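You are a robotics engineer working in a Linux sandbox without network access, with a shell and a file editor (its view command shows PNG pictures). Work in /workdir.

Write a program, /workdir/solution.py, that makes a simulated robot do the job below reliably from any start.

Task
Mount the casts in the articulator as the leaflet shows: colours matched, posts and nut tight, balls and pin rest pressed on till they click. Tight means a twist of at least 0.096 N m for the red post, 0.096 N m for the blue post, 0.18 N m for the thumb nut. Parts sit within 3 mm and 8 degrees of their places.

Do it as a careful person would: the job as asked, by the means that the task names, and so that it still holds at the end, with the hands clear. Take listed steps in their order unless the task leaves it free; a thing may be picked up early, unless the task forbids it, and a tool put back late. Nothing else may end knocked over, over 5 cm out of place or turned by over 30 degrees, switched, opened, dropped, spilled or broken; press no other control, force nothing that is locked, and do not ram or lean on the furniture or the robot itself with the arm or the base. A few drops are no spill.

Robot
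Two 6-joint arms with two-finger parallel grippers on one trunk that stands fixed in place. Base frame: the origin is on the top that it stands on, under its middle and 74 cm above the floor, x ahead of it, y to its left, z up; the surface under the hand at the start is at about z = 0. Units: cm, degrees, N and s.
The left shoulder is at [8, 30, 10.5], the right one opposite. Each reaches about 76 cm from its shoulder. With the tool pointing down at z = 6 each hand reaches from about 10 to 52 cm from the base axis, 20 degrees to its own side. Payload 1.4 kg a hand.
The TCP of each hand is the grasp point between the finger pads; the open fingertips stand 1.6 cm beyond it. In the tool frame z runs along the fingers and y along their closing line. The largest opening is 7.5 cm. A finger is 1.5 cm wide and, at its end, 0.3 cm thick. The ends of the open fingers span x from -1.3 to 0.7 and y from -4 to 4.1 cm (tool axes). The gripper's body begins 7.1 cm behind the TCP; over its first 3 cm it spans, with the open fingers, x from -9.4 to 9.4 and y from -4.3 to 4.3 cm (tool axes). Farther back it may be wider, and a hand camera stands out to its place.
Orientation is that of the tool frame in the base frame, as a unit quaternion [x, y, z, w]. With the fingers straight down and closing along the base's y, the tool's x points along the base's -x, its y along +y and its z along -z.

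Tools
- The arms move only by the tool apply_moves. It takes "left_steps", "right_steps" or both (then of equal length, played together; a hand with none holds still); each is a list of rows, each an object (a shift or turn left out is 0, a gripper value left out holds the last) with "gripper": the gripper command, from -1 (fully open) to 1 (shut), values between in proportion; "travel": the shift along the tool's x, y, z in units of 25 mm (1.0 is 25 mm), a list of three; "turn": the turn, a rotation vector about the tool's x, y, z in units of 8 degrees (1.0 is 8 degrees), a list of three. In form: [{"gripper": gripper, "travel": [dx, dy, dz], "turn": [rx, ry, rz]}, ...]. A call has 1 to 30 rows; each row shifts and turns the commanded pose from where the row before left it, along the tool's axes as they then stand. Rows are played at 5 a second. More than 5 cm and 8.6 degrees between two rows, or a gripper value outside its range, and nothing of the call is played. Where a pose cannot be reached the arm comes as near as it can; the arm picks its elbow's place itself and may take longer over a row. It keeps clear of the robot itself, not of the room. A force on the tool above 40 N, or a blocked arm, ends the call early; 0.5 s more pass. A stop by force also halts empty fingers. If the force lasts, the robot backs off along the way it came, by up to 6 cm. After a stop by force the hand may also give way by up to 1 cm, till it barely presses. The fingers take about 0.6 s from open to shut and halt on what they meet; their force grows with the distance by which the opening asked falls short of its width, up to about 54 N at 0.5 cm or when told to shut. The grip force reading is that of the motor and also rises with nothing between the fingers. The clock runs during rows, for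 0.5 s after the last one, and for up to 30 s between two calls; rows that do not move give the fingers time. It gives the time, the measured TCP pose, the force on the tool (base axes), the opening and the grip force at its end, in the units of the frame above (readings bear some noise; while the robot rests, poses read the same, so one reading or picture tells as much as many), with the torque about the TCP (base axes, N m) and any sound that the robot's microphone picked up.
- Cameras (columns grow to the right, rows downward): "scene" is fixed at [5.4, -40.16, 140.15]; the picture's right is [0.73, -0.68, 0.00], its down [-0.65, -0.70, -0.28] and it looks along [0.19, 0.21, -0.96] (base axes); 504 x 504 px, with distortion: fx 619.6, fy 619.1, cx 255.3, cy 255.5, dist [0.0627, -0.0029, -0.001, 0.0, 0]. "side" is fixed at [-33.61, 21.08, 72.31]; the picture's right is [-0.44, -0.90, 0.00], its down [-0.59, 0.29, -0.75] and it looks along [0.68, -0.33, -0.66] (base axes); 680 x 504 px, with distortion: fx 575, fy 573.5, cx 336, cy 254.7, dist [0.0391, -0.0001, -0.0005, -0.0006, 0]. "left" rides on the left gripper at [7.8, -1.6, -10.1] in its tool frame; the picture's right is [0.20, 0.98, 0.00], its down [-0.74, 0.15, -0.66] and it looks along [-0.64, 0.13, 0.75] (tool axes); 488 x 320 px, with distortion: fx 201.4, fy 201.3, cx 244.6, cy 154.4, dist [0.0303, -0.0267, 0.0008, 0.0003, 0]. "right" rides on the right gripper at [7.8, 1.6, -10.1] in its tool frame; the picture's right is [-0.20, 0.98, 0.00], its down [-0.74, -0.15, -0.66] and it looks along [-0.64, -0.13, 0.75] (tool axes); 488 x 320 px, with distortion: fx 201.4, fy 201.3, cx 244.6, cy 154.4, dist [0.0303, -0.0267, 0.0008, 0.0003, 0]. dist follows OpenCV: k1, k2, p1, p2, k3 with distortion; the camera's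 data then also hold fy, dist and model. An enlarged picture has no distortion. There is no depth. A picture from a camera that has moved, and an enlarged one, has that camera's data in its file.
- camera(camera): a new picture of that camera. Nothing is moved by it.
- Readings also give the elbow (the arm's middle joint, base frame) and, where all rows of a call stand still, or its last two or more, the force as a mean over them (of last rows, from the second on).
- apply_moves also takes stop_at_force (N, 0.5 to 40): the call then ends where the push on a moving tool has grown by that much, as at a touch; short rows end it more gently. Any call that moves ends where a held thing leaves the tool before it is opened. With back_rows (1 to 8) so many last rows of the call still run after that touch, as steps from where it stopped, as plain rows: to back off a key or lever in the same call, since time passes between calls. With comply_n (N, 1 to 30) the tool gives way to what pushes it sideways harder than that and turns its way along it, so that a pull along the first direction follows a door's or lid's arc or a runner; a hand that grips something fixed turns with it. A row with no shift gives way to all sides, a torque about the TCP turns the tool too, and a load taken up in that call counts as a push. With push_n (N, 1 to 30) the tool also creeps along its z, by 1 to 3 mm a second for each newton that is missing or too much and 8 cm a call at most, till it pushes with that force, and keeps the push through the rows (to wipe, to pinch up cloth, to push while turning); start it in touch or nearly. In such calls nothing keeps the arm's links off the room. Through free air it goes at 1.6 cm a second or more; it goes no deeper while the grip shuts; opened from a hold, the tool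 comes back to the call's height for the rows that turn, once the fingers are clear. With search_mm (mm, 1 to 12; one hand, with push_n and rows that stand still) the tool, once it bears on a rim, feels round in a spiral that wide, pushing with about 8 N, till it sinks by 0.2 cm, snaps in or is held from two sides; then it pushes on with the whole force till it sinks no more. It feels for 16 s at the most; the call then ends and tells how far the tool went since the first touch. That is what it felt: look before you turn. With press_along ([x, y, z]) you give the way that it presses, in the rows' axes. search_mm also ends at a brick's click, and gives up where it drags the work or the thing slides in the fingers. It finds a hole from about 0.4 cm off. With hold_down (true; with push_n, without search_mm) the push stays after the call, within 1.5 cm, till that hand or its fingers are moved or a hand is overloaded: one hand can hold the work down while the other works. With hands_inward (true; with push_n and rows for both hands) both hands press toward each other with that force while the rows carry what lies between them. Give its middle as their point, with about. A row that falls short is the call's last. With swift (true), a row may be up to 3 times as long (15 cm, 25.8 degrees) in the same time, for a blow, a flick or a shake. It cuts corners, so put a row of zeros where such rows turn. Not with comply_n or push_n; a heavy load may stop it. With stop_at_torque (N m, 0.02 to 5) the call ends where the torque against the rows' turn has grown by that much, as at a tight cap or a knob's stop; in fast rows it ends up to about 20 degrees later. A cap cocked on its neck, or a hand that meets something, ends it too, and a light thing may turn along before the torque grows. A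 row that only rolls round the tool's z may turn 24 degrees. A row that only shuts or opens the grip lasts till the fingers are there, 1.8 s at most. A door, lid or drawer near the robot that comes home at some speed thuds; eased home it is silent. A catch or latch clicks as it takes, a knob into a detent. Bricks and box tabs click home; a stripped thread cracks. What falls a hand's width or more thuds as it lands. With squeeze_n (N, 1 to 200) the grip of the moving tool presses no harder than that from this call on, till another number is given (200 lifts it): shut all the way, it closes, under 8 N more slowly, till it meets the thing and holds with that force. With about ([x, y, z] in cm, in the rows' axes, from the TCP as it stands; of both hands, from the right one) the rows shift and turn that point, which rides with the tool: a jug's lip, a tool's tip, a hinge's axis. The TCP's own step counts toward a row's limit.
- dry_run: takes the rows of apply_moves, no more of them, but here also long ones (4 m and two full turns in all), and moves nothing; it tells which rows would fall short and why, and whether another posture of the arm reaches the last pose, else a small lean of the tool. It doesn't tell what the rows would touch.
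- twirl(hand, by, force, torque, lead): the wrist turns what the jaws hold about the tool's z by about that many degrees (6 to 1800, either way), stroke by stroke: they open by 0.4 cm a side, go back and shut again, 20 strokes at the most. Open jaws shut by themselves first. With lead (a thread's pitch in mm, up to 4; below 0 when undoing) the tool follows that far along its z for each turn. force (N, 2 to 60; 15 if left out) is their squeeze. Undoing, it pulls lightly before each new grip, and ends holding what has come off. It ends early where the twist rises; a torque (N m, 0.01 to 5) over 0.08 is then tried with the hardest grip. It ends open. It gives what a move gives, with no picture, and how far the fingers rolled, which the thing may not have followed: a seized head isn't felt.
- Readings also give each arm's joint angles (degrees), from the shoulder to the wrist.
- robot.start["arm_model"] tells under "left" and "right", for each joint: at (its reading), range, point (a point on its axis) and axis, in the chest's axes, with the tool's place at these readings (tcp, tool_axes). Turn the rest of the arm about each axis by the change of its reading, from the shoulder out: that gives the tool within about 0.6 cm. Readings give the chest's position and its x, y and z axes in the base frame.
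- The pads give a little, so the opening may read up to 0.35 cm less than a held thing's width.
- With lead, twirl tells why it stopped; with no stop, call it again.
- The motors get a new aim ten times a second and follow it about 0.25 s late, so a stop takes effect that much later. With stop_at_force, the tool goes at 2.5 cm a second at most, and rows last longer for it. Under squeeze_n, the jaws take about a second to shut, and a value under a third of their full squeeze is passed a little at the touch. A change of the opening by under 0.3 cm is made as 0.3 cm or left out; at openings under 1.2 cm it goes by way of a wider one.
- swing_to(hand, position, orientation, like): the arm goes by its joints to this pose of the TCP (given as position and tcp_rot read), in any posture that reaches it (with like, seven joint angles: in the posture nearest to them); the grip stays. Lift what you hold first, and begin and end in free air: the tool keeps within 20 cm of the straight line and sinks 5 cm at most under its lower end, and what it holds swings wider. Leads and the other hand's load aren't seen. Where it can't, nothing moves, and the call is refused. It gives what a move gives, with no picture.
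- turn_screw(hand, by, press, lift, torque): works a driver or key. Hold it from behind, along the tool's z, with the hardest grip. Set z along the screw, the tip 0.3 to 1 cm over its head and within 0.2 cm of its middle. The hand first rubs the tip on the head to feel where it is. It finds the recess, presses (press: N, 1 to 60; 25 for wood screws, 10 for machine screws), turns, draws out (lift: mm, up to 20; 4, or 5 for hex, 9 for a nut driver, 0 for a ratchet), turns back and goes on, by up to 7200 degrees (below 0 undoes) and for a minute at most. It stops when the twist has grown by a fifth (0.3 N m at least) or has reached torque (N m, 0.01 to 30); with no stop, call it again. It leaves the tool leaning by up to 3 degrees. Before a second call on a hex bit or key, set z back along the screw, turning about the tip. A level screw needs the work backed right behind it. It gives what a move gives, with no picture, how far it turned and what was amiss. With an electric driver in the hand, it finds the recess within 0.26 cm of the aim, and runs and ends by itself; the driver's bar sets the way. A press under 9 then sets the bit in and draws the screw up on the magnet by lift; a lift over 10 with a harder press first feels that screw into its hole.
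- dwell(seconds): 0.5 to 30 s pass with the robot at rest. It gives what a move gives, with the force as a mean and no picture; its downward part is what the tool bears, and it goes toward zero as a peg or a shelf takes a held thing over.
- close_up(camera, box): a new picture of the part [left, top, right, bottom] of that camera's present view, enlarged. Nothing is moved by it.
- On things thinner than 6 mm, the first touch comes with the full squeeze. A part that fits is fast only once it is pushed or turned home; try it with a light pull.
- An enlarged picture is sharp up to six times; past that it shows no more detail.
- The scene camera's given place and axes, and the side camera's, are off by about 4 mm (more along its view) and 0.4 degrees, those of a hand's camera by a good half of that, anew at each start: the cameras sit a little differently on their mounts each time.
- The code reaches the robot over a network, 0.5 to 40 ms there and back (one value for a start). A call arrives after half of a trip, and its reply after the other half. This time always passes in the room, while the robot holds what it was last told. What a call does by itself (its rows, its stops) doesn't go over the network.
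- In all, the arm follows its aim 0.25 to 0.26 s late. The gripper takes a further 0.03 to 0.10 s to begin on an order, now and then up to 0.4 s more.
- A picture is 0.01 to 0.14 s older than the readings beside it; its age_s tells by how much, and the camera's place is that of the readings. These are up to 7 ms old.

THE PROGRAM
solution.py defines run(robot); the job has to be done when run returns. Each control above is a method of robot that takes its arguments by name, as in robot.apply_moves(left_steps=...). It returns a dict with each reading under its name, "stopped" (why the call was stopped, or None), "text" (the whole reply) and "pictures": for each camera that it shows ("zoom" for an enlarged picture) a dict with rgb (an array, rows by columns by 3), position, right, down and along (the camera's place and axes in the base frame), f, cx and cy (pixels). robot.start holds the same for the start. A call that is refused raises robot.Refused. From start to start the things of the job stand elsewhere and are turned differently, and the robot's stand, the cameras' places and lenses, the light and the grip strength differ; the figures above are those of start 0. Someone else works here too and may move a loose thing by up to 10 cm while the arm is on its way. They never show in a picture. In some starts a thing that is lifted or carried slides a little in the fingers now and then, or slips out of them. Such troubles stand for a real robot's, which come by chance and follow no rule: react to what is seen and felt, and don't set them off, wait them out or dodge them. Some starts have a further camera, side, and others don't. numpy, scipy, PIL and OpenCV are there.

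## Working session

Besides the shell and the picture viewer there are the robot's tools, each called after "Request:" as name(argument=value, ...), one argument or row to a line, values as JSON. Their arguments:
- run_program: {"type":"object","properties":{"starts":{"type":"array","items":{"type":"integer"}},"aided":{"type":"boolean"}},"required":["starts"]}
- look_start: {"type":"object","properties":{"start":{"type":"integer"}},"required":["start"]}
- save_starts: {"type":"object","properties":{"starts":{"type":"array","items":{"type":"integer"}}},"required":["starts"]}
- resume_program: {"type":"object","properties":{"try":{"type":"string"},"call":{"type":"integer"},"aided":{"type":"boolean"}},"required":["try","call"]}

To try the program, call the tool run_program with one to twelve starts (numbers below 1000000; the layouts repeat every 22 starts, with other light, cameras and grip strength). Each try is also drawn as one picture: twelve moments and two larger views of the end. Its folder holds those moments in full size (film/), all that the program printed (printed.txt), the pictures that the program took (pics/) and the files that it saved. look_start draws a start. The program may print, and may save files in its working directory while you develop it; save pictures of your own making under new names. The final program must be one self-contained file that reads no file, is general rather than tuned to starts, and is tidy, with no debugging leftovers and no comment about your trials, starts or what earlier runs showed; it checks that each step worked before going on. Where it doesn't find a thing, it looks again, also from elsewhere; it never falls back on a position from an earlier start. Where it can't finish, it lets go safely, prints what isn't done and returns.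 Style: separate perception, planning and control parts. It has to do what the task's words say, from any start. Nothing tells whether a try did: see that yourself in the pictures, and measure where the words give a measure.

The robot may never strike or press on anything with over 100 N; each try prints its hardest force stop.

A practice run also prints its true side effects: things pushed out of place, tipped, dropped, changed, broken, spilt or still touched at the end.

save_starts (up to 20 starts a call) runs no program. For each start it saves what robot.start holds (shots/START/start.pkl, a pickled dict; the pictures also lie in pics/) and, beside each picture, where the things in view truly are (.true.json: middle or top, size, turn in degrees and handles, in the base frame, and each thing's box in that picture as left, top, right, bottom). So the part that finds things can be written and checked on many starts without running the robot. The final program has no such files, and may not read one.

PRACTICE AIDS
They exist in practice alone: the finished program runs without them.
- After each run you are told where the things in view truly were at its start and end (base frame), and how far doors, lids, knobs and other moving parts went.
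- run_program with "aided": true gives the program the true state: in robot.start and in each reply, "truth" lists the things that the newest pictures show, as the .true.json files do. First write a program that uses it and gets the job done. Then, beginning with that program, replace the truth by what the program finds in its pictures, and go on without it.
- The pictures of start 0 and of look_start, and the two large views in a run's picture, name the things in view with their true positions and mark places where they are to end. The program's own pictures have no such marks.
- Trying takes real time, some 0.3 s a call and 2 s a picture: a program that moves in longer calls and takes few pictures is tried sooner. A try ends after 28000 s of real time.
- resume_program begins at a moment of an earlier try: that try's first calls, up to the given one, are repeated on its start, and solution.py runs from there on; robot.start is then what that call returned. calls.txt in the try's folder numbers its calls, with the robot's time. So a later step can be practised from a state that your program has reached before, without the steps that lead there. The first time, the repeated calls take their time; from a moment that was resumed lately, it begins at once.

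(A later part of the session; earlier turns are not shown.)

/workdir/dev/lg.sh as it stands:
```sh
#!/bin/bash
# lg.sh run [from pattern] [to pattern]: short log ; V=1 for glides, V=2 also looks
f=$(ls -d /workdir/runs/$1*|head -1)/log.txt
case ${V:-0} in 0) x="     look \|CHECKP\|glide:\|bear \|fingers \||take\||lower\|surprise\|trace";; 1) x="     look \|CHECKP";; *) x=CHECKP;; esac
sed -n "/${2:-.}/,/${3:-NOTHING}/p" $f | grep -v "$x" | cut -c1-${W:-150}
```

```bash
cd /workdir; for s in 1 50 8 10; do echo == $s; dev/lg.sh 036_start$s "togo 0.25" ; done
```

```text
== 1
[150 286s]    stroke 193 sq 20 push 0 Tz 0.060 togo 0.25 [1.5, 10.3]
[157 300s]    stroke 198 sq 200 push 0.0 Tz 0.230 togo -0.30 [1.5, 10.3]
[164 308s]    stroke 50 sq 200 push 0.0 Tz 0.350 togo -0.44 [1.5, 10.3]
[165 310s]    = blue post: true xy [0.01 0.01] z [1.5, 10.3] yaw 81 tilt 0 | belief [-0.01  0.   -0.  ] yaw 80.8 tilt 0.1
[165 310s] DONE blue post cpu 119 20:05
[165 310s]    = blue post: true xy [0.01 0.01] z [1.5, 10.3] yaw 81 tilt 0 | belief [-0.01  0.   -0.  ] yaw 80.8 tilt 0.1
[165 310s] do red post
[166 310s]    plan leg(left grip(tilt 0) [27.28 -6.77  1.5 ] c2.4 last) -14.999999999999998
[175 318s]   truth red post [19.1, 21.5, 5.2] yaw -108.0 tilt 0 [0.8, 9.6] belief [19.38 21.69  5.2 ] yaw -107.8 tilt 0.0
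[178 321s]    in hand [-0.02 -0.01 -0.01 -0.59 -0.13  0.2 ]
[190 332s]    = red post: true xy [0.05 0.06] z [2.8, 11.7] yaw 21 tilt 0 | belief [0.   0.02 1.43] yaw 20.8 tilt 0.1
[194 335s]    sank to 0.41 [-0. -0.  0.] 1.9 0
[194 335s]    = red post: true xy [0.05 0.06] z [1.9, 10.7] yaw 23 tilt 0 | belief [-0.04  0.02  0.41] yaw 21.2 tilt 0.2
[197 337s]    astray 0.09 0.25 0.1
[197 337s]    sweep [left, grip(tilt -5), 3.46]
[197 337s] ||run
[210 352s]   truth red post [26.8, -7.0, 6.3] yaw 119.0 tilt 0 [1.9, 10.7] belief [27.33 -6.72  6.32] yaw 117.2 tilt 0.1
[216 367s]    stroke 193 sq 20 push 0 Tz 0.030 togo 3.46 [1.9, 10.7]
[222 382s]    stroke 193 sq 20 push 0 Tz 0.060 togo 2.93 [1.8, 10.6]
[228 396s]    stroke 193 sq 20 push 0 Tz 0.050 togo 2.39 [1.8, 10.6]
[234 411s]    stroke 193 sq 20 push 0 Tz 0.020 togo 1.86 [1.7, 10.5]
[240 426s]    stroke 193 sq 20 push 0 Tz 0.050 togo 1.32 [1.6, 10.4]
[247 441s]    stroke 193 sq 20 push 0 Tz 0.060 togo 0.79 [1.6, 10.4]
[252 455s]    stroke 193 sq 20 push 0 Tz 0.050 togo 0.25 [1.5, 10.3]
[257 468s]    stroke 198 sq 200 push 0.0 Tz 0.360 togo -0.30 [1.5, 10.3]
[264 476s]    stroke 50 sq 200 push 0.0 Tz 0.260 togo -0.44 [1.5, 10.3]
[265 478s]    = red post: true xy [ 0.04 -0.04] z [1.5, 10.3] yaw 22 tilt 0 | belief [-0.   -0.    0.01] yaw 20.6 tilt 0.0
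[265 478s] DONE red post cpu 127 20:09
[265 478s]    = red post: true xy [ 0.04 -0.04] z [1.5, 10.3] yaw 22 tilt 0 | belief [-0.   -0.    0.01] yaw 20.6 tilt 0.0
[265 478s] do beam
[266 478s]    plan leg(left grip(tilt -10) [26.72 -1.33  8.3 ] c2.8 last) -14.999999999999998
[283 492s]   truth beam [28.2, 21.1, 0.5] yaw -78.0 tilt 0 [0.0, 1.0] belief [28.59 21.39  0.48] yaw 102.0 tilt 0.0
[286 495s]    in hand [-0.   -0.    0.1  -0.17  0.14  0.19]
[307 510s]    = beam: true xy [ 0.07 -0.02] z [10.5, 11.5] yaw -180 tilt 1 | belief [ 0.04 -0.02  2.22] yaw 0.1 tilt 0.1
[313 515s]    sank to 0.06 [-0. -0.  0.] 8.3 1
[313 515s]    = beam: true xy [ 0.07 -0.02] z [8.3, 9.4] yaw -180 tilt 1 | belief [-0.03  0.05  0.06] yaw -0.1 tilt 0.3
[316 517s]    astray 0.05 -0.01 0.4
[316 517s] DONE beam cpu 133 20:10
[316 517s]    = beam: true xy [-0.03 -0.01] z [8.3, 9.3] yaw -180 tilt 0 | belief [-0.03  0.01  0.  ] yaw 0.1 tilt 0.1
[316 517s] do blue ball
[317 517s]    plan leg(left grip(tilt -70) [26.14  4.14  9.3 ] c5.0 last) -14.999999999999998
[330 532s]   truth blue ball [22.0, 42.6, 0.9] yaw 128.0 tilt 90 [0.0, 1.8] belief [22.35 42.72  1.16] yaw 128.6 tilt 89.6
[333 534s]    in hand [-0.02 -0.04  0.01 -0.44  0.21  0.15]
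[346 547s]    = blue ball: true xy [-0.21 -0.17] z [10.8, 13.4] yaw -6 tilt 0 | belief [-0.04 -0.05  1.4 ] yaw 174.3 tilt 0.4
[348 549s]    sank to 0.92 [-0. -0.  0.] 10.3 1
[354 552s]    = blue ball: true xy [-0.1  -0.08] z [10.6, 13.1] yaw -6 tilt 1 | belief [0.03 0.   1.19] yaw 173.6 tilt 0.1
[356 553s]    sank to 0.86 [-0. -0.  0.] 10.2 0
[362 556s]    = blue ball: true xy [-0.2  -0.07] z [10.6, 13.2] yaw -5 tilt 1 | belief [-0.06  0.04  1.27] yaw 174.1 tilt 0.1
[364 558s]    sank to 0.83 [-0.06 -0.    0.  ] 10.2 0
[373 563s]    = blue ball: true xy [-0.1  -0.08] z [10.7, 13.3] yaw -5 tilt 1 | belief [0.04 0.06 1.35] yaw 174.3 tilt 0.1
[377 566s]    sank to 0.16 [-0.06  0.06  0.  ] 9.5 1
[377 566s]    = blue ball: true xy [-0.01 -0.09] z [9.5, 12.1] yaw -5 tilt 1 | belief [0.01 0.03 0.16] yaw 174.1 tilt 0.2
[380 568s]    astray 0.03 -0.24 0.5
[380 568s] ||press blue ball
[394 583s]     > apply_moves {'heard': 'snap'}
[395 584s]    = blue ball: true xy [-0.01 -0.09] z [9.3, 11.9] yaw -6 tilt 0 | belief [-0.03  0.04  0.  ] yaw 174.5 tilt 0.1
[395 584s] DONE blue ball cpu 141 20:12
[395 584s]    = blue ball: true xy [-0.01 -0.09] z [9.3, 11.9] yaw -6 tilt 0 | belief [-0.03  0.04  0.  ] yaw 174.5 tilt 0.1
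[395 584s] do red ball
[396 584s]    plan leg(right grip(tilt -110) [17.91 -6.91  0.89] c2.9 relay) -14.999999999999998
[414 606s]   truth red ball [36.5, -22.6, 0.9] yaw -3.0 tilt 90 [0.0, 1.8] belief [ 36.88 -22.39   0.95] yaw -4.3 tilt 89.3
[417 608s]    in hand [-0.02  0.08  0.13  0.29 -0.51 -0.59]
[417 608s] |||set_down right red ball .
[423 618s]   truth red ball [17.0, -5.7, 0.9] yaw -155.0 tilt 90 [0.0, 1.8] belief [17.35 -5.51  0.89] yaw 133.4 tilt 89.5
[426 620s]   truth red ball [17.0, -5.7, 0.9] yaw 134.0 tilt 90 [0.0, 1.8] belief [17.54 -5.24  0.89] yaw 134.6 tilt 90.0
[426 620s]    plan leg(right grip(tilt -70) [27.4  -6.68  9.3 ] c4.9 last) -14.999999999999998
[435 626s]    search right 1 lost []
[441 632s]   truth red ball [17.0, -5.7, 0.9] yaw 134.0 tilt 90 [0.0, 1.8] belief [17.64 -5.28  0.89] yaw 134.6 tilt 90.0
[444 634s]    in hand [ 0.03  0.06  0.   -0.28  0.02 -0.21]
[452 644s]    = red ball: true xy [-0.06 -0.03] z [10.5, 13.1] yaw -171 tilt 0 | belief [-0.03 -0.    1.2 ] yaw 8.7 tilt 0.3
[456 647s]    sank to 0.14 [-0. -0.  0.] 9.4 1
[456 647s]    = red ball: true xy [ 0.04 -0.04] z [9.4, 12.0] yaw -171 tilt 1 | belief [ 0.05 -0.04  0.14] yaw 8.9 tilt 0.3
[459 650s]    astray 0.03 0.15 0.2
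[459 650s] ||press red ball
[472 664s]     > apply_moves {'heard': 'snap'}
[473 666s]    = red ball: true xy [ 0.04 -0.04] z [9.3, 11.9] yaw -171 tilt 0 | belief [ 0.03 -0.02  0.01] yaw 9.6 tilt 0.1
[473 666s] DONE red ball cpu 153 20:15
[473 666s]    = red ball: true xy [ 0.04 -0.04] z [9.3, 11.9] yaw -171 tilt 0 | belief [ 0.03 -0.02  0.01] yaw 9.6 tilt 0.1
[473 666s] do green plate
[474 666s]    plan leg(right grip(tilt 10) [32.52 -0.5   1.5 ] c3.5 last) -14.999999999999998
[483 677s]   truth green plate [17.2, -18.0, 0.8] yaw -128.0 tilt 0 [0.0, 1.6] belief [ 17.83 -17.63   0.8 ] yaw -128.2 tilt 0.0
[486 679s]    in hand [ 0.1   0.01  0.04 -0.09  0.26  0.06]
[502 693s]    = green plate: true xy [-0.04 -0.04] z [2.4, 4.0] yaw 0 tilt 0 | belief [-0.05  0.01  0.96] yaw -0.2 tilt 0.4
[506 696s]    sank to 0.01 [-0. -0.  0.] 1.5 0
[506 696s]    = green plate: true xy [-0.04 -0.04] z [1.5, 3.1] yaw 0 tilt 0 | belief [-0.02 -0.03  0.01] yaw 0.1 tilt 0.1
[509 698s]    astray 0.08 -0.10 0.4
[509 698s] DONE green plate cpu 157 20:16
[509 698s]    = green plate: true xy [-0.04 -0.04] z [1.5, 3.1] yaw 0 tilt 0 | belief [-0.03 -0.03 -0.04] yaw 0.1 tilt 0.1
[509 698s] do pin rest
[510 698s]    plan leg(left grip(tilt 0) [39.26  0.22  1.5 ] c2.4 last) -14.999999999999998
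[525 715s]   truth pin rest [45.5, 7.5, 0.6] yaw -103.0 tilt 0 [0.0, 1.2] belief [46.01  8.05  0.56] yaw -99.6 tilt 0.0
[528 717s]    in hand [ 0.01  0.02  0.22 -0.22 -0.06  0.24]
[535 726s]    = pin rest: true xy [-0.05 -0.08] z [2.6, 3.8] yaw -4 tilt 0 | belief [ 0.06 -0.02  1.14] yaw -0.6 tilt 0.1
[539 730s]    sank to 0.50 [-0. -0.  0.] 2.0 0
[546 733s]    = pin rest: true xy [-0.15 -0.07] z [2.5, 3.8] yaw -5 tilt 0 | belief [-0.04 -0.01  1.08] yaw -0.5 tilt 0.0
[548 734s]    sank to 0.57 [-0.   -0.06  0.  ] 2.1 0
[557 740s]    = pin rest: true xy [-0.14  0.03] z [2.5, 3.7] yaw -4 tilt 0 | belief [-0.03  0.07  1.07] yaw -0.3 tilt 0.2
[559 741s]    sank to 0.18 [-0.09 -0.06  0.  ] 1.6 1
[559 741s]    = pin rest: true xy [-0.04  0.02] z [1.6, 2.9] yaw -4 tilt 1 | belief [0.05 0.   0.18] yaw -0.4 tilt 0.2
[562 743s]    astray 0.16 -0.09 0.3
[562 743s] ||press pin rest
[575 760s]     > apply_moves {'heard': 'snap'}
[576 761s]    = pin rest: true xy [-0.05 -0.08] z [1.5, 2.7] yaw -4 tilt 0 | belief [-0.    0.    0.01] yaw -1.7 tilt 0.2
[576 761s] DONE pin rest cpu 165 20:17
[576 761s]    = pin rest: true xy [-0.05 -0.08] z [1.5, 2.7] yaw -4 tilt 0 | belief [-0.    0.    0.01] yaw -1.7 tilt 0.2
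[576 761s] do lower cast
[577 761s]    plan leg(right grip(tilt -20) [32.5  -0.51  2.49] c4.7 last) -14.999999999999998
[588 776s]   truth lower cast [38.6, -48.4, 1.9] yaw 138.0 tilt 0 [0.0, 3.7] belief [ 39.53 -48.01   1.88] yaw 138.6 tilt 0.1
[591 778s]    in hand [-0.07 -0.05 -0.03 -0.01  0.11 -1.01]
[600 786s]    = lower cast: true xy [ 0.05 -0.15] z [3.3, 7.0] yaw 0 tilt 0 | belief [-0.05 -0.05  0.76] yaw 0.2 tilt 0.3
[604 793s]    sank to 0.53 [-0. -0.  0.] 3.0 2
[610 797s]    = lower cast: true xy [ 0.06 -0.05] z [3.3, 7.1] yaw 0 tilt 1 | belief [ 0.03 -0.03  0.78] yaw -0.0 tilt 0.5
[612 801s]    sank to 0.44 [-0.   -0.03  0.  ] 2.9 1
[620 809s]    = lower cast: true xy [-0.04 -0.04] z [3.3, 7.1] yaw 0 tilt 0 | belief [-0.09  0.03  0.87] yaw -0.1 tilt 0.3
[624 813s]    sank to 0.48 [-0.06 -0.03  0.  ] 2.9 1
[629 817s]    = lower cast: true xy [ 0.06 -0.05] z [3.3, 7.1] yaw 0 tilt 1 | belief [-0.06  0.05  0.91] yaw -0.4 tilt 1.0
[631 821s]    sank to 0.46 [-0.06 -0.06  0.  ] 2.9 1
[634 823s]    = lower cast: true xy [-0.04 -0.04] z [3.3, 7.1] yaw 0 tilt 0 | belief [-0.03  0.09  0.91] yaw -0.2 tilt 0.2
[638 829s]    sank to 0.37 [-0.06 -0.06  0.  ] 2.8 0
[642 831s]    = lower cast: true xy [-0.05 -0.14] z [3.2, 7.0] yaw 0 tilt 0 | belief [-0.14  0.02  0.85] yaw -0.1 tilt 0.3
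[646 836s]    sank to 0.11 [-0.03 -0.12  0.  ] 2.5 1
[646 836s]    = lower cast: true xy [-0.04 -0.04] z [2.5, 6.2] yaw 0 tilt 1 | belief [-0.05  0.03  0.11] yaw 0.2 tilt 0.3
[649 838s]    astray 0.12 -0.02 1.0
[649 838s] DONE lower cast cpu 198 20:20
[649 838s]    = lower cast: true xy [ 0.06 -0.05] z [2.5, 6.2] yaw 0 tilt 0 | belief [ 0.04 -0.06  0.  ] yaw 0.3 tilt 0.1
[649 838s] do wax bite
[650 838s]    plan leg(right grip(tilt 0) [31.95 -0.5   5.79] c6.0 last) -14.999999999999998
[660 850s]   truth wax bite [50.6, -42.9, 0.5] yaw 151.0 tilt 0 [0.0, 1.1] belief [ 51.2  -42.41   0.48] yaw 150.8 tilt 0.0
[663 853s]    in hand [ 0.05 -0.    0.22  0.23 -0.2   0.2 ]
[670 861s]    = wax bite: true xy [-0.01 -0.1 ] z [6.4, 7.5] yaw 0 tilt 1 | belief [-0.04  0.    0.7 ] yaw 0.0 tilt 0.1
[674 866s]    sank to 0.07 [-0. -0.  0.] 5.8 1
[674 866s]    = wax bite: true xy [-0.01 -0.1 ] z [5.8, 6.9] yaw 0 tilt 1 | belief [-0.06  0.04  0.07] yaw 0.3 tilt 0.2
[677 868s]    astray 0.12 -0.00 1.0
[677 868s] DONE wax bite cpu 204 20:21
[677 868s]    = wax bite: true xy [-0.01 -0.1 ] z [5.8, 6.9] yaw 0 tilt 0 | belief [-0.03 -0.   -0.02] yaw 0.2 tilt 0.7
[677 868s] do upper cast
[678 868s]    plan leg(right grip(tilt -10) [32.46 -0.52  6.39] c3.1 last) -14.999999999999998
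[686 877s]   truth upper cast [44.1, -28.0, 2.2] yaw -92.0 tilt 0 [0.0, 4.3] belief [ 44.7  -27.44   2.12] yaw -91.3 tilt 0.1
[689 880s]    in hand [-0.11 -0.   -0.11 -0.06  0.08 -0.49]
[700 892s]    = upper cast: true xy [ 0.05 -0.15] z [7.2, 11.6] yaw -1 tilt 0 | belief [-0.02 -0.05  0.87] yaw 0.1 tilt 0.2
[704 896s]    sank to 0.10 [-0. -0.  0.] 6.4 0
[704 896s]    = upper cast: true xy [-0.03  0.06] z [6.4, 10.8] yaw -1 tilt 0 | belief [-0.09  0.01  0.1 ] yaw -0.1 tilt 0.3
[707 899s]    astray 0.04 0.04 0.4
[707 899s] DONE upper cast cpu 212 20:22
[707 899s]    = upper cast: true xy [-0.03  0.06] z [6.4, 10.8] yaw -1 tilt 0 | belief [-0.01  0.03  0.04] yaw -0.3 tilt 0.2
[707 899s] do orange plate
[708 899s]    plan leg(right grip(tilt 10) [32.43 -0.5  10.14] c3.2 last) -14.999999999999998
[716 910s]   truth orange plate [33.4, -38.1, 1.5] yaw -140.0 tilt 0 [0.0, 3.0] belief [ 34.01 -37.6    1.5 ] yaw -139.8 tilt 0.0
[719 913s]    in hand [ 0.08  0.01 -0.11  0.24  0.29  0.31]
[732 924s]    = orange plate: true xy [-0.03  0.06] z [10.8, 13.9] yaw 0 tilt 1 | belief [-0.03  0.05  0.77] yaw -0.3 tilt 0.1
[736 927s]    sank to 0.06 [-0. -0.  0.] 10.1 0
[736 927s]    = orange plate: true xy [0.07 0.05] z [10.1, 13.2] yaw 0 tilt 0 | belief [0.03 0.06 0.06] yaw 0.1 tilt 0.5
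[739 930s]    astray 0.05 0.01 0.5
[739 930s] DONE orange plate cpu 217 20:23
[739 930s]    = orange plate: true xy [-0.03  0.06] z [10.1, 13.2] yaw 0 tilt 0 | belief [ 0.01  0.04 -0.  ] yaw 0.4 tilt 0.1
[739 930s] do upper arm
[740 930s]    plan leg(left grip(tilt 10) [32.45 -0.48 10.84] c4.1 last) -14.999999999999998
[753 944s]   truth upper arm [46.5, 21.9, 0.8] yaw -41.0 tilt 0 [0.0, 1.6] belief [46.88 22.54  0.79] yaw -40.6 tilt 0.1
[756 947s]    in hand [ 0.11  0.01 -0.06 -0.07  0.45  0.09]
[765 958s]    = upper arm: true xy [ 0.02 -0.05] z [13.2, 14.9] yaw 0 tilt 0 | belief [ 0.   -0.    2.34] yaw 0.2 tilt 0.3
[769 962s]    sank to 0.06 [-0. -0.  0.] 10.8 1
[769 962s]    = upper arm: true xy [0.03 0.05] z [10.8, 12.6] yaw 0 tilt 1 | belief [-0.01  0.05  0.06] yaw -0.4 tilt 0.4
[772 964s]    astray 0.03 -0.04 1.6
[772 964s] DONE upper arm cpu 222 20:23
[772 964s]    = upper arm: true xy [0.03 0.05] z [10.8, 12.5] yaw 0 tilt 0 | belief [-0.01  0.04  0.  ] yaw -0.3 tilt 0.7
[772 964s] do incisal pin
[773 964s]    plan leg(left grip(tilt -35) [39.22  0.2   2.68] c3.9 last) -14.999999999999998
[783 976s]   truth incisal pin [15.8, 11.7, 7.0] yaw -108.0 tilt 2 [1.2, 12.8] belief [16.23 12.19  7.01] yaw -107.9 tilt 1.5
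[786 980s]    in hand [ 0.05 -0.    0.07  0.08  0.82 -0.66]
[798 988s]    = incisal pin: true xy [-0.04  0.02] z [12.6, 24.2] yaw 171 tilt 1 | belief [0.03 0.09 9.94] yaw 171.2 tilt 0.1
[812 1002s]    sank to 0.03 [-0. -0.  0.] 2.7 1
[812 1002s]    = incisal pin: true xy [-0.16 -0.17] z [2.7, 14.3] yaw 170 tilt 1 | belief [-0.14 -0.06  0.03] yaw 171.1 tilt 0.2
[815 1004s]    astray 0.17 -0.05 0.3
[815 1004s] DONE incisal pin cpu 229 20:25
[815 1004s]    = incisal pin: true xy [-0.16 -0.17] z [2.7, 14.3] yaw 170 tilt 1 | belief [-0.06  0.02  0.  ] yaw 171.2 tilt 0.4
[815 1004s] do thumb nut
[816 1004s]    plan leg(right grip(tilt -20) [32.44 -0.48 12.04] c3.0 last) -14.999999999999998
[825 1016s]   truth thumb nut [41.1, -20.3, 0.8] yaw -77.0 tilt 0 [0.0, 1.6] belief [ 41.68 -19.83   0.78] yaw -159.1 tilt 0.0
[828 1019s]    in hand [-0.04  0.04 -0.14  0.17 -0.09 -0.38]
[837 1026s]    = thumb nut: true xy [-0.04 -0.04] z [13.5, 15.2] yaw -158 tilt 0 | belief [0.02 0.09 1.63] yaw 119.8 tilt 0.5
[841 1029s]    sank to 0.69 [-0. -0.  0.] 12.6 0
[841 1029s]    = thumb nut: true xy [-0.04 -0.04] z [12.6, 14.2] yaw -158 tilt 0 | belief [0.03 0.1  0.69] yaw 119.9 tilt 0.6
[844 1032s]    astray 0.09 0.56 0.9
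[844 1032s] PLACED nut
[844 1032s]    sweep [right, grip(tilt -30), 2.51]
[844 1032s] ||run
[856 1043s]   truth thumb nut [32.0, -0.9, 13.4] yaw -62.0 tilt 0 [12.6, 14.2] belief [32.46 -0.43 13.41] yaw -144.7 tilt 0.5
[861 1054s]    stroke 138 sq 20 push 0 Tz 0.100 togo 5.62 [12.6, 14.2] -4
[866 1065s]    stroke 138 sq 20 push 0 Tz 0.070 togo 5.23 [12.6, 14.2] -5
[871 1079s]    stroke 138 sq 20 push 0 Tz 0.100 togo 4.85 [12.5, 14.1] -6
< truncated lines 192-702 >
..., 34.5, 0.9] yaw 167.0 tilt 90 [0.0, 1.8] belief [57.63 33.93  0.89] yaw 166.4 tilt 90.0
[284 444s]    in hand [-0.04 -0.01  0.02  0.03  0.05 -0.65]
[292 453s]    = blue ball: true xy [0.09 0.03] z [10.6, 13.2] yaw 50 tilt 0 | belief [0.06 0.06 1.3 ] yaw -128.8 tilt 0.9
[296 456s]    sank to 0.10 [-0. -0.  0.] 9.4 0
[296 456s]    = blue ball: true xy [ 0.07 -0.11] z [9.4, 12.0] yaw 50 tilt 0 | belief [-0.03 -0.04  0.1 ] yaw -129.2 tilt 0.8
[299 459s]    astray 0.15 -0.05 1.6
[299 459s] ||press blue ball
[311 474s]     > apply_moves {'heard': 'snap'}
[312 475s]    = blue ball: true xy [ 0.07 -0.11] z [9.3, 11.9] yaw 50 tilt 0 | belief [ 0.02 -0.03  0.01] yaw -129.6 tilt 0.3
[312 475s] DONE blue ball cpu 58 20:08
[312 475s]    = blue ball: true xy [ 0.07 -0.11] z [9.3, 11.9] yaw 50 tilt 0 | belief [ 0.02 -0.03  0.01] yaw -129.6 tilt 0.3
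[312 475s] do red ball
[313 475s]    plan leg(left grip(tilt 110) [29.91 44.09  0.89] c3.6 relay) -14.999999999999998
[324 493s]   truth red ball [41.5, -2.0, 0.9] yaw 37.0 tilt 90 [0.0, 1.8] belief [41.73 -2.48  0.86] yaw 36.1 tilt 107.0
[327 495s]    in hand [-0.07 -0.05 -0.3   0.16 -0.19  0.23]
[327 495s] |||set_down left red ball .
[333 504s]   truth red ball [28.3, 45.4, 1.2] yaw -47.0 tilt 74 [0.0, 2.5] belief [29.07 44.99  1.  ] yaw 134.6 tilt 90.1
[336 506s]   truth red ball [28.1, 45.5, 0.9] yaw 52.0 tilt 90 [0.0, 1.8] belief [28.88 45.11  0.89] yaw 135.8 tilt 90.0
[336 506s]    plan leg(left grip(tilt -70) [37.55  2.03  9.31] c4.8 last) -14.999999999999998
[346 517s]   truth red ball [28.1, 45.5, 0.9] yaw 52.0 tilt 90 [0.0, 1.8] belief [28.94 45.11  0.89] yaw 135.3 tilt 90.0
[349 520s]    in hand [ 0.09 -0.02  0.03 -0.13  0.27  0.06]
[361 532s]    = red ball: true xy [ 0.03 -0.03] z [10.7, 13.3] yaw -40 tilt 0 | belief [-0.07 -0.02  1.34] yaw 140.7 tilt 0.2
[363 533s]    sank to 0.84 [-0. -0.  0.] 10.1 1
[366 534s]    = red ball: true xy [0.11 0.03] z [10.4, 13.0] yaw -39 tilt 1 | belief [0.04 0.   1.11] yaw 140.7 tilt 0.6
[368 536s]    sank to 0.89 [-0.03  0.03  0.  ] 10.2 1
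[378 542s]    = red ball: true xy [0.11 0.03] z [10.5, 13.1] yaw -39 tilt 0 | belief [-0.    0.05  1.22] yaw 141.0 tilt 0.2
[380 543s]    sank to 0.81 [-0.06 -0.    0.  ] 10.1 1
[385 546s]    = red ball: true xy [ 0.17 -0.05] z [10.6, 13.2] yaw -39 tilt 0 | belief [ 0.07 -0.04  1.27] yaw 140.7 tilt 0.2
[387 547s]    sank to 0.85 [-0.06  0.06  0.  ] 10.1 0
[393 551s]    = red ball: true xy [0.25 0.  ] z [10.6, 13.2] yaw -39 tilt 0 | belief [0.1  0.02 1.33] yaw 140.9 tilt 0.1
[395 552s]    sank to 0.81 [-0.09  0.03  0.  ] 10.1 0
[399 554s]    = red ball: true xy [0.11 0.03] z [10.6, 13.1] yaw -39 tilt 0 | belief [0.07 0.02 1.28] yaw 140.9 tilt 0.3
[403 557s]    sank to 0.15 [-0.12 -0.    0.  ] 9.4 0
[403 557s]    = red ball: true xy [0.11 0.03] z [9.4, 12.0] yaw -39 tilt 0 | belief [-0.07  0.03  0.15] yaw 140.6 tilt 0.7
[406 559s]    astray 0.04 0.12 0.8
[406 559s] ||press red ball
[421 572s]     > apply_moves {'heard': 'snap'}
[422 574s]    = red ball: true xy [0.11 0.03] z [9.3, 11.9] yaw -38 tilt 0 | belief [-0.04  0.02  0.01] yaw 140.7 tilt 0.2
[422 574s] DONE red ball cpu 70 20:12
[422 574s]    = red ball: true xy [0.11 0.03] z [9.3, 11.9] yaw -38 tilt 0 | belief [-0.04  0.02  0.01] yaw 140.7 tilt 0.2
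[422 574s] do green plate
[423 574s]    plan leg(left grip(tilt 20) [36.44  9.98  1.5 ] c4.1 last) -14.999999999999998
[430 582s]     > apply_moves {'the left forearm leant on something, up to 15 N': ''}
[430 582s] |||||TROUBLE in glide : the left arm touched something @ ['glide', 'command', 'call']
[430 582s] |recover green plate the left arm touched something
[431 583s]     > dwell {'the left forearm leant on something, up to 14 N': ''}
[431 583s]    astray 21.27 -1.51 115.8
[432 584s]     > apply_moves {'the left forearm leant on something, up to 12 N': ''}
[433 585s]     > apply_moves {'the left forearm leant on something, up to 10 N': ''}
[434 585s]    plan leg(left grip(tilt 10) [36.44  9.99  1.5 ] c3.5 last) -14.999999999999998
[442 594s]   truth green plate [19.5, 24.1, 0.8] yaw 29.0 tilt 0 [0.0, 1.6] belief [20.16 23.68  0.79] yaw 28.4 tilt 0.0
[445 597s]    in hand [ 0.01 -0.02 -0.09  0.16 -0.04 -0.98]
[454 606s]    = green plate: true xy [-0.04 -0.07] z [2.4, 4.0] yaw 0 tilt 0 | belief [-0.06  0.03  0.96] yaw 0.0 tilt 0.3
[458 608s]    sank to -0.03 [-0. -0.  0.] 1.5 0
[458 608s]    = green plate: true xy [ 0.04 -0.01] z [1.5, 3.1] yaw 0 tilt 0 | belief [ 0.01  0.05 -0.03] yaw -0.1 tilt 0.1
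[461 611s]    astray 0.07 -0.01 0.6
[461 611s] DONE green plate cpu 74 20:13
[461 611s]    = green plate: true xy [ 0.04 -0.01] z [1.5, 3.1] yaw 0 tilt 0 | belief [ 0.03  0.04 -0.01] yaw -0.3 tilt 0.2
[461 611s] do pin rest
[462 611s]    plan leg(left grip(tilt 0) [40.42 15.51  1.5 ] c3.4 last) -14.999999999999998
[471 621s]   truth pin rest [20.3, 32.4, 0.6] yaw -135.0 tilt 0 [0.0, 1.2] belief [21.04 32.06  0.56] yaw 38.3 tilt 0.0
[474 624s]    in hand [-0.08 -0.03  0.02  0.19 -0.17 -0.28]
[495 639s]    = pin rest: true xy [ 0.2  -0.06] z [2.3, 3.6] yaw 35 tilt 1 | belief [ 0.15 -0.01  0.99] yaw -150.7 tilt 0.3
[497 640s]    sank to 0.76 [-0. -0.  0.] 2.2 1
[502 642s]    = pin rest: true xy [0.   0.05] z [2.5, 3.7] yaw 35 tilt 0 | belief [0.02 0.07 1.02] yaw -150.9 tilt 0.0
[504 644s]    sank to 0.20 [-0. -0.  0.] 1.7 0
[504 644s]    = pin rest: true xy [-0.08 -0.01] z [1.7, 2.9] yaw 35 tilt 0 | belief [0.01 0.01 0.2 ] yaw -150.9 tilt 0.2
[507 646s]    astray 0.09 0.07 0.4
[507 646s] ||press pin rest
[518 657s]     > apply_moves {'heard': 'snap'}
[519 659s]    = pin rest: true xy [-0.02 -0.09] z [1.5, 2.7] yaw 35 tilt 0 | belief [-0.04 -0.    0.01] yaw -150.9 tilt 0.1
[519 659s] DONE pin rest cpu 79 20:14
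[519 659s]    = pin rest: true xy [-0.02 -0.09] z [1.5, 2.7] yaw 35 tilt 0 | belief [-0.04 -0.    0.01] yaw -150.9 tilt 0.1
[519 659s] do lower cast
[520 659s]    plan leg(right grip(tilt -20) [36.42 10.01  2.5 ] c4.6 last) -14.999999999999998
[529 673s]   truth lower cast [17.2, -5.3, 1.9] yaw -121.0 tilt 0 [0.0, 3.7] belief [17.6  -5.7   1.88] yaw -121.9 tilt 0.0
[532 676s]    in hand [-0.03 -0.04 -0.18  0.35 -0.29  0.13]
[540 684s]    = lower cast: true xy [ 0.16 -0.17] z [3.2, 7.0] yaw 0 tilt 1 | belief [0.06 0.04 0.85] yaw 0.1 tilt 0.1
[544 688s]    sank to 0.09 [-0. -0.  0.] 2.5 0
[544 688s]    = lower cast: true xy [ 0.1  -0.09] z [2.5, 6.2] yaw 0 tilt 0 | belief [0.07 0.1  0.09] yaw -0.0 tilt 0.0
[547 691s]    astray 0.07 0.07 0.4
[547 691s] DONE lower cast cpu 83 20:15
[547 691s]    = lower cast: true xy [ 0.1  -0.09] z [2.5, 6.2] yaw 0 tilt 0 | belief [0.05 0.01 0.02] yaw -0.1 tilt 0.1
[547 691s] do wax bite
[548 691s]    plan leg(right grip(tilt 20) [ 14. -12.   0.] c3.3 relay) -14.999999999999998
[554 699s]   truth wax bite [7.9, -15.4, 0.5] yaw -105.0 tilt 0 [0.0, 1.1] belief [  8.24 -15.74   0.49] yaw -105.2 tilt 0.0
[557 702s]    in hand [-0.02 -0.05 -0.02 -0.25 -0.23  0.07]
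[557 702s] |||set_down right wax bite .
[563 708s]   truth wax bite [13.4, -11.6, 0.5] yaw -90.0 tilt 0 [0.0, 1.1] belief [ 13.77 -12.05   0.49] yaw -90.1 tilt 0.1
[566 710s]   truth wax bite [13.3, -11.7, 0.5] yaw -90.0 tilt 0 [0.0, 1.1] belief [ 13.71 -12.12   0.49] yaw -89.8 tilt 0.0
[566 710s]    plan leg(left grip(tilt 10) [36.1   9.56  5.8 ] c4.2 last) -14.999999999999998
[580 728s]   truth wax bite [13.3, -11.7, 0.5] yaw -90.0 tilt 0 [0.0, 1.1] belief [ 13.8  -12.02   0.49] yaw -90.2 tilt 0.0
[583 730s]    in hand [-0.02  0.   -0.09 -0.08 -0.3  -0.67]
[598 746s]    = wax bite: true xy [ 0.09 -0.09] z [6.5, 7.7] yaw 0 tilt 1 | belief [ 0.05 -0.03  0.88] yaw -0.4 tilt 0.5
[600 748s]    sank to 0.08 [-0. -0.  0.] 5.8 1
[600 748s]    = wax bite: true xy [ 0.09 -0.09] z [5.8, 7.0] yaw 0 tilt 1 | belief [-0.03  0.01  0.08] yaw -0.1 tilt 0.7
[603 750s]    astray 0.08 0.08 0.8
[603 750s] DONE wax bite cpu 90 20:17
[603 750s]    = wax bite: true xy [ 0.09 -0.09] z [5.8, 6.9] yaw 0 tilt 0 | belief [ 0.01 -0.    0.03] yaw 0.4 tilt 0.4
[603 750s] do upper cast
[604 750s]    plan leg(left grip(tilt 0) [36.46 10.01  6.4 ] c3.3 last) -14.999999999999998
[614 764s]   truth upper cast [25.4, 0.1, 2.2] yaw 33.0 tilt 0 [0.0, 4.3] belief [25.92 -0.36  2.12] yaw 32.1 tilt 0.1
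[617 766s]    in hand [-0.16 -0.01  0.11 -0.06 -0.19  0.28]
[634 782s]    = upper cast: true xy [ 0.04 -0.01] z [7.4, 11.7] yaw 0 tilt 0 | belief [0.01 0.01 0.97] yaw -0.2 tilt 0.2
[638 785s]    sank to 0.06 [-0. -0.  0.] 6.4 0
[638 785s]    = upper cast: true xy [ 0.18 -0.03] z [6.4, 10.8] yaw 0 tilt 0 | belief [0.12 0.01 0.06] yaw 0.0 tilt 0.3
[641 788s]    astray 0.02 -0.00 0.2
[641 788s] DONE upper cast cpu 99 20:18
[641 788s]    = upper cast: true xy [ 0.1  -0.09] z [6.4, 10.8] yaw 0 tilt 0 | belief [ 0.05 -0.   -0.  ] yaw -0.0 tilt 0.1
[641 788s] do orange plate
[642 788s]    plan leg(left grip(tilt -10) [36.45 10.03 10.15] c2.7 last) -14.999999999999998
[651 800s]   truth orange plate [11.1, 9.3, 1.5] yaw 149.0 tilt 0 [0.0, 3.0] belief [11.68  8.96  1.5 ] yaw 148.4 tilt 0.0
[654 803s]    in hand [-0.23 -0.01 -0.08 -0.3  -0.5  -0.3 ]
[662 809s]    = orange plate: true xy [ 0.1  -0.09] z [11.0, 14.1] yaw 0 tilt 1 | belief [ 0.07 -0.03  0.91] yaw 0.1 tilt 0.1
[666 812s]    sank to 0.03 [-0. -0.  0.] 10.1 0
[666 812s]    = orange plate: true xy [ 0.1  -0.09] z [10.1, 13.2] yaw 0 tilt 0 | belief [ 0.06 -0.    0.03] yaw 0.0 tilt 0.2
[669 815s]    astray 0.06 -0.07 0.1
[669 815s] DONE orange plate cpu 103 20:19
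[669 815s]    = orange plate: true xy [ 0.1  -0.09] z [10.1, 13.2] yaw 0 tilt 0 | belief [ 0.02 -0.02 -0.04] yaw -0.1 tilt 0.0
[669 815s] do upper arm
[670 815s]    plan leg(left grip(tilt -40) [26. -9.  0.] c7.4 relay) -14.999999999999998
[678 825s]   truth upper arm [62.1, 20.0, 0.8] yaw -103.0 tilt 0 [0.0, 1.6] belief [62.69 19.3   0.79] yaw -103.7 tilt 0.1
[681 827s]    in hand [-0.11 -0.01 -0.1  -0.03  0.01 -0.16]
[681 827s] |||set_down left upper arm .
[687 836s]   truth upper arm [25.6, -8.3, 0.8] yaw -180.0 tilt 0 [0.0, 1.6] belief [25.99 -8.71  0.82] yaw -179.9 tilt 0.3
[690 839s]   truth upper arm [25.6, -8.3, 0.8] yaw -180.0 tilt 0 [0.0, 1.6] belief [26.01 -8.79  0.79] yaw -180.0 tilt 0.0
[690 839s]    plan leg(right grip(tilt -30) [36.46 10.05 10.85] c3.4 last) -14.999999999999998
[702 854s]   truth upper arm [25.6, -8.3, 0.8] yaw -180.0 tilt 0 [0.0, 1.6] belief [26.03 -8.79  0.79] yaw -179.9 tilt 0.0
[705 856s]    in hand [-0.1  -0.05 -0.06  0.11 -1.04 -0.24]
[714 863s]    = upper arm: true xy [ 0.02 -0.11] z [12.7, 14.7] yaw -1 tilt 1 | belief [ 0.06 -0.03  2.18] yaw -0.4 tilt 0.6
[718 867s]    sank to 0.06 [-0. -0.  0.] 10.7 1
[718 867s]    = upper arm: true xy [ 0.02 -0.11] z [10.7, 12.6] yaw 0 tilt 1 | belief [ 0.01 -0.07  0.06] yaw 0.0 tilt 0.1
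[721 870s]    astray 0.04 0.02 0.5
[721 870s] DONE upper arm cpu 111 20:20
[721 870s]    = upper arm: true xy [ 0.02 -0.11] z [10.8, 12.5] yaw 0 tilt 0 | belief [ 0.03 -0.06  0.01] yaw 0.2 tilt 0.4
[721 870s] do incisal pin
[722 870s]    plan leg(left grip(tilt -30) [40.41 15.62  2.7 ] c3.8 last) -14.999999999999998
[732 884s]   truth incisal pin [40.6, 29.1, 7.0] yaw -136.0 tilt 2 [1.2, 12.8] belief [41.29 28.59  7.  ] yaw -136.6 tilt 1.7
[735 887s]    in hand [-0.28  0.   -0.09  0.32 -0.96 -0.83]
[748 896s]    = incisal pin: true xy [0.14 0.02] z [12.6, 24.2] yaw 48 tilt 1 | belief [ 0.11  0.03 10.03] yaw 49.3 tilt 0.2
[762 909s]    sank to 0.05 [-0. -0.  0.] 2.7 0
[762 909s]    = incisal pin: true xy [0.14 0.02] z [2.7, 14.3] yaw 48 tilt 0 | belief [ 0.02 -0.07  0.05] yaw 49.2 tilt 0.4
[765 911s]    astray 0.08 -0.01 0.6
[765 911s] DONE incisal pin cpu 116 20:21
[765 911s]    = incisal pin: true xy [0.14 0.02] z [2.7, 14.3] yaw 48 tilt 0 | belief [ 0.08 -0.05 -0.01] yaw 49.1 tilt 0.2
[765 911s] do thumb nut
[766 911s]    plan leg(left grip(tilt 10) [36.44 10.08 12.05] c3.4 last) -14.999999999999998
[774 922s]   truth thumb nut [18.1, 14.2, 0.8] yaw 29.0 tilt 0 [0.0, 1.6] belief [18.73 13.89  0.78] yaw 159.1 tilt 0.0
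[777 924s]    in hand [-0.07  0.01 -0.09  0.16  0.82  0.78]
[784 932s]    = thumb nut: true xy [ 0.04 -0.01] z [13.4, 15.1] yaw 170 tilt 1 | belief [ 0.04 -0.01  1.37] yaw -60.0 tilt 0.1
[786 936s]    sank to 0.55 [-0. -0.  0.] 12.6 1
[786 936s]    = thumb nut: true xy [ 0.1  -0.09] z [12.6, 14.3] yaw 170 tilt 1 | belief [ 0.09 -0.04  0.55] yaw -60.0 tilt 0.2
[789 942s]    astray 0.01 0.59 0.4
[789 942s] PLACED nut
[789 942s]    sweep [left, grip(tilt -20), 2.83]
[789 942s] ||run
[800 954s]   truth thumb nut [35.9, 10.6, 13.4] yaw -45.0 tilt 0 [12.6, 14.2] belief [36.45 10.11 13.46] yaw 84.8 tilt 0.3
[805 967s]    stroke 159 sq 20 push 0 Tz 0.100 togo 5.56 [12.6, 14.2] -5
[812 981s]    stroke 159 sq 20 push 0 Tz 0.030 togo 5.12 [12.6, 14.2] -6
[817 993s]    stroke 159 sq 20 push 0 Tz 0.070 togo 4.67 [12.5, 14.1] -8
[822 1006s]    stroke 159 sq 20 push 0 Tz -0.030 togo 4.23 [12.5, 14.1] -8
[827 1018s]    stroke 159 sq 20 push 0 Tz 0.080 togo 3.79 [12.4, 14.0] -9
[832 1030s]    stroke 159 sq 20 push 0 Tz 0.080 togo 3.35 [12.4, 14.0] -9
[838 1046s]    stroke 159 sq 20 push 0 Tz 0.090 togo 2.90 [12.3, 13.9] -10
[844 1059s]    stroke 159 sq 20 push 0 Tz 0.090 togo 2.46 [12.3, 13.9] -10
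[851 1073s]    stroke 159 sq 20 push 0 Tz 0.110 togo 2.02 [12.2, 13.9] -10
[857 1087s]    stroke 159 sq 20 push 0 Tz 0.070 togo 1.58 [12.2, 13.8] -10
[863 1102s]    stroke 159 sq 20 push 0 Tz 0.050 togo 1.13 [12.2, 13.8] -10
[869 1115s]    stroke 159 sq 20 push 0 Tz 0.070 togo 0.69 [12.1, 13.7] -10
[875 1128s]    stroke 159 sq 20 push 0 Tz 0.070 togo 0.25 [12.1, 13.7] -10
[876 1128s]    stack yaw -8.2 true -10
[882 1140s]    stroke -94 sq 200 push -2.0 Tz -0.090 togo 0.51 [12.1, 13.7] 1
[883 1140s]    stack yaw 1.7 true 1
[889 1154s]    stroke 162 sq 200 push 14.0 Tz 0.090 togo 0.06 [12.0, 13.7] 0
[895 1167s]    stroke 162 sq 200 push 14.0 Tz 1.150 togo -0.39 [12.0, 13.7] -1
[900 1173s]    stroke 50 sq 200 push 14.0 Tz 0.570 togo -0.53 [12.0, 13.7] 2
[901 1173s]    stack yaw 1.3 true 2
[902 1175s]    = thumb nut: true xy [ 0.17 -0.03] z [12.0, 13.7] yaw 92 tilt 0 | belief [ 0.11 -0.07  0.01] yaw -60.6 tilt 0.1
[910 1189s]    off centre [ 0.13 -0.02 -0.  ]
[910 1189s]    = upper arm: true xy [ 0.1  -0.05] z [10.8, 12.5] yaw 1 tilt 0 | belief [ 0.13 -0.02  0.01] yaw 0.4 tilt 0.2
[910 1189s]    = orange plate: true xy [ 0.17 -0.03] z [10.1, 13.2] yaw 2 tilt 0 | belief [ 0.09 -0.11  0.  ] yaw -0.6 tilt 0.1
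[919 1198s]   truth thumb nut [35.8, 10.7, 12.8] yaw -124.0 tilt 0 [12.0, 13.7] belief [36.41 10.23 12.83] yaw 83.5 tilt 0.2
[933 1218s]    off centre [ 0.09 -0.03 -0.  ]
[933 1218s]    = upper arm: true xy [0.04 0.03] z [10.8, 12.5] yaw 1 tilt 0 | belief [ 0.09 -0.03  0.01] yaw 0.3 tilt 0.3
[933 1218s]    = orange plate: true xy [ 0.03 -0.01] z [10.1, 13.2] yaw 2 tilt 0 | belief [ 0.15 -0.09  0.  ] yaw -0.1 tilt 0.1
[933 1218s] DONE thumb nut cpu 155 20:34
[933 1218s]    = thumb nut: true xy [ 0.03 -0.01] z [12.0, 13.7] yaw 92 tilt 0 | belief [ 0.11 -0.11  0.01] yaw -60.4 tilt 0.2
[934 1221s] END
```

```bash
cd /workdir; V=2 dev/lg.sh 036_start51 "DONE lower cast" "700 913" | head -90; grep -n "stopped in row 23" runs/036_start4/log.txt | cut -c1-600
```

```text
[589 768s] DONE lower cast cpu 128 20:18
[589 768s]    = lower cast: true xy [ 0.01 -0.  ] z [2.5, 6.2] yaw -2 tilt 0 | belief [ 0.03 -0.07  0.06] yaw -0.8 tilt 0.4
[589 768s] do wax bite
[590 768s]    plan leg(right grip(tilt -30) [ 30.37 -10.54   5.79] c4.9 last) -14.999999999999998
[590 768s] ||take right wax bite grip(tilt -30)
[592 773s]      surprise wax bite as right sees it 70
[592 773s]      surprise wax bite as right sees it 55
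[592 773s]      surprise wax bite as right sees it 37
[592 773s]      surprise wax bite as right sees it 20
[592 773s]     look r wax bite m0.81 l31 d1.00
[594 776s]      surprise wax bite as right sees it 33
[594 776s]      surprise wax bite as right sees it 26
[594 776s]     look r wax bite m0.83 l40 d0.69
[596 777s]     look r wax bite m0.80 l39 d0.24
[602 782s]     look r wax bite m0.79 l38 d0.27
[604 783s]   truth wax bite [64.7, -36.6, 0.5] yaw -109.0 tilt 0 [0.0, 1.1] belief [ 65.26 -36.91   0.49] yaw -108.5 tilt 0.1
[605 788s]    fingers 0.0 41.7 {'squeeze_n': 4}
[605 788s] |||TROUBLE in take : the fingers missed the wax bite @ ['take']
[605 788s] |recover wax bite the fingers missed the wax bite
[606 789s]    astray 43.90 -5.80 147.3
[607 790s]    fingers 2.3 0.1 {}
[609 792s]    plan leg(right grip(tilt -30) [ 30.39 -10.55   5.79] c5.6 last) -14.999999999999998
[609 792s] ||take right wax bite grip(tilt -30)
[611 795s]     look r wax bite m0.05 l31 d1.24
[613 798s]     look r wax bite m0.27 l34 d1.75
[617 798s]    search right 1 lost ['wax bite']
[618 798s]     look r wax bite m0.32 l35 d1.84
[618 798s] |||||TROUBLE in sight : the wax bite is not where it was @ ['sight']
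[618 798s] |recover wax bite the wax bite is not where it was
[619 805s]    astray 43.90 -5.80 147.3
[620 806s]    fingers 7.46 0.0 {}
[621 807s] ||find [wax bite]
[625 807s]    search scene 1 lost ['wax bite']
[629 807s]    search right 1 lost ['wax bite']
[632 827s]    search scene 1 lost []
[633 827s]    plan leg(right grip(tilt -40) [ 30.38 -10.55   5.79] c6.0 last) -14.999999999999998
[633 827s] ||take right wax bite grip(tilt -40)
[635 832s]      surprise wax bite as right sees it 42
[635 832s]      surprise wax bite as right sees it 31
[635 832s]      surprise wax bite as right sees it 20
[635 832s]     look r wax bite m0.60 l30 d0.77
[637 834s]      surprise wax bite as right sees it 27
[637 834s]      surprise wax bite as right sees it 22
[637 834s]     look r wax bite m0.78 l38 d0.55
[639 836s]      surprise wax bite as right sees it 27
[639 836s]     look r wax bite m0.77 l37 d0.32
[642 837s]     look r wax bite m0.77 l35 d0.08
[642 837s]   truth wax bite [68.5, -37.9, 0.5] yaw -116.0 tilt 0 [0.0, 1.1] belief [ 68.54 -38.22   0.48] yaw -116.9 tilt 0.1
[643 843s]    fingers 0.0 17.7 {'squeeze_n': 4}
[643 843s] |||TROUBLE in take : the fingers missed the wax bite @ ['take']
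[643 843s] |recover wax bite the fingers missed the wax bite
[644 844s]    astray 47.33 -5.80 155.7
[645 845s]    fingers 2.3 0.0 {}
[647 846s]    plan leg(right grip(tilt -40) [ 30.38 -10.54   5.79] c8.5 last) -14.999999999999998
[647 846s] ||take right wax bite grip(tilt -40)
[649 849s]     look r wax bite m0.11 l32 d1.74
[651 852s]     look r wax bite m0.23 l37 d1.54
[655 852s]    search right 1 lost ['wax bite']
[656 852s]     look r wax bite m0.29 l34 d1.76
[656 852s] |||||TROUBLE in sight : the wax bite is not where it was @ ['sight']
[656 852s] |recover wax bite the wax bite is not where it was
[657 860s]    astray 47.33 -5.80 155.7
[658 860s]    fingers 7.5 0.1 {}
[659 862s] ||find [wax bite]
[663 862s]    search scene 1 lost ['wax bite']
[667 862s]    search right 1 lost ['wax bite']
[670 880s]    search scene 1 lost []
[671 880s]    plan leg(right grip(tilt -50 skew -10) [ 47. -39.   0.] c2.8 relay) -14.999999999999998
[671 880s] ||take right wax bite grip(tilt -50 skew -10)
[673 886s]      surprise wax bite as right sees it 65
[673 886s]      surprise wax bite as right sees it 50
[673 886s]      surprise wax bite as right sees it 33
[673 886s]     look r wax bite m0.71 l30 d1.03
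[675 888s]     look r wax bite m0.79 l34 d0.25
[677 890s]      surprise wax bite as right sees it 25
[677 890s]      surprise wax bite as right sees it 24
[677 890s]      surprise wax bite as right sees it 22
[677 890s]     look r wax bite m0.60 l31 d0.12
[679 891s]     look r wax bite m0.84 l31 d0.14
[679 891s]   truth wax bite [71.8, -39.3, 0.5] yaw -144.0 tilt 0 [0.0, 1.1] belief [ 71.61 -40.06   0.48] yaw -145.2 tilt 0.1
[680 893s]    fingers 4.21 0.1 {'squeeze_n': 4}
[682 894s]     look r wax bite m0.40 l25 d0.51
[682 894s]    in hand [0. 0. 0. 0. 0. 0.]
[682 894s] |||set_down right wax bite .
[684 900s]     look r wax bite m0.22 l12 d0.15
[686 902s]    glide: miss [-0.03 -0.11  0.01] F [ 0.4 -0.1  1.2] (0.0, 0)
[687 903s]    glide: miss [ 0.11 -0.03  0.05] F [-0.2  0.1  1.1] (0.0, 0)
[688 904s]    glide: miss [ 0.1  -0.03  0.27] F [1.9 1.  2.5] (0.0, 0)
[688 904s]   truth wax bite [74.1, -37.2, 0.5] yaw -144.0 tilt 0 [0.0, 1.1] belief [ 47.34 -39.06   0.28] yaw 90.2 tilt 0.6
[689 906s]    fingers 6.83 0.0 {}
772:[865 1148s]     > apply_moves {'stopped': 'stopped in row 23 (left hand): the held thing left the tool; the commanded pose is now the measured one', 'stopped in row 23 (left hand)': 'the held thing left the tool; the commanded pose is now the measured one'}
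```

```bash
cd /workdir; ls runs/036_start51/looks | grep png | awk -F. '$1>=596 && $1<=690' | tr '\n' ' '; python3 dev/view.py 036_start51 602,611,642,679,682,684 3; grep -n "wax" src/b_things.py
```

```text
0596.png 0602.png 0611.png 0613.png 0618.png 0635.png 0637.png 0639.png 0642.png 0649.png 0651.png 0656.png 0673.png 0675.png 0677.png 0679.png 0682.png 0684.png 52:    "wax bite": Shape([prism(BITE, 0, 0.97, "pink")], [Mark(inset(BITE, 0.24), 0.97, "pink")]),
61:    "wax box": Shape([prism(rectangle(-9, 9, -4.5, 4.5), 0, 4, "red")], [Mark(rectangle(-9, 9, -4.5, -0.6), 4, "white")]),
65:SCENERY = ("leaflet", "wax box", "putty tub")
```

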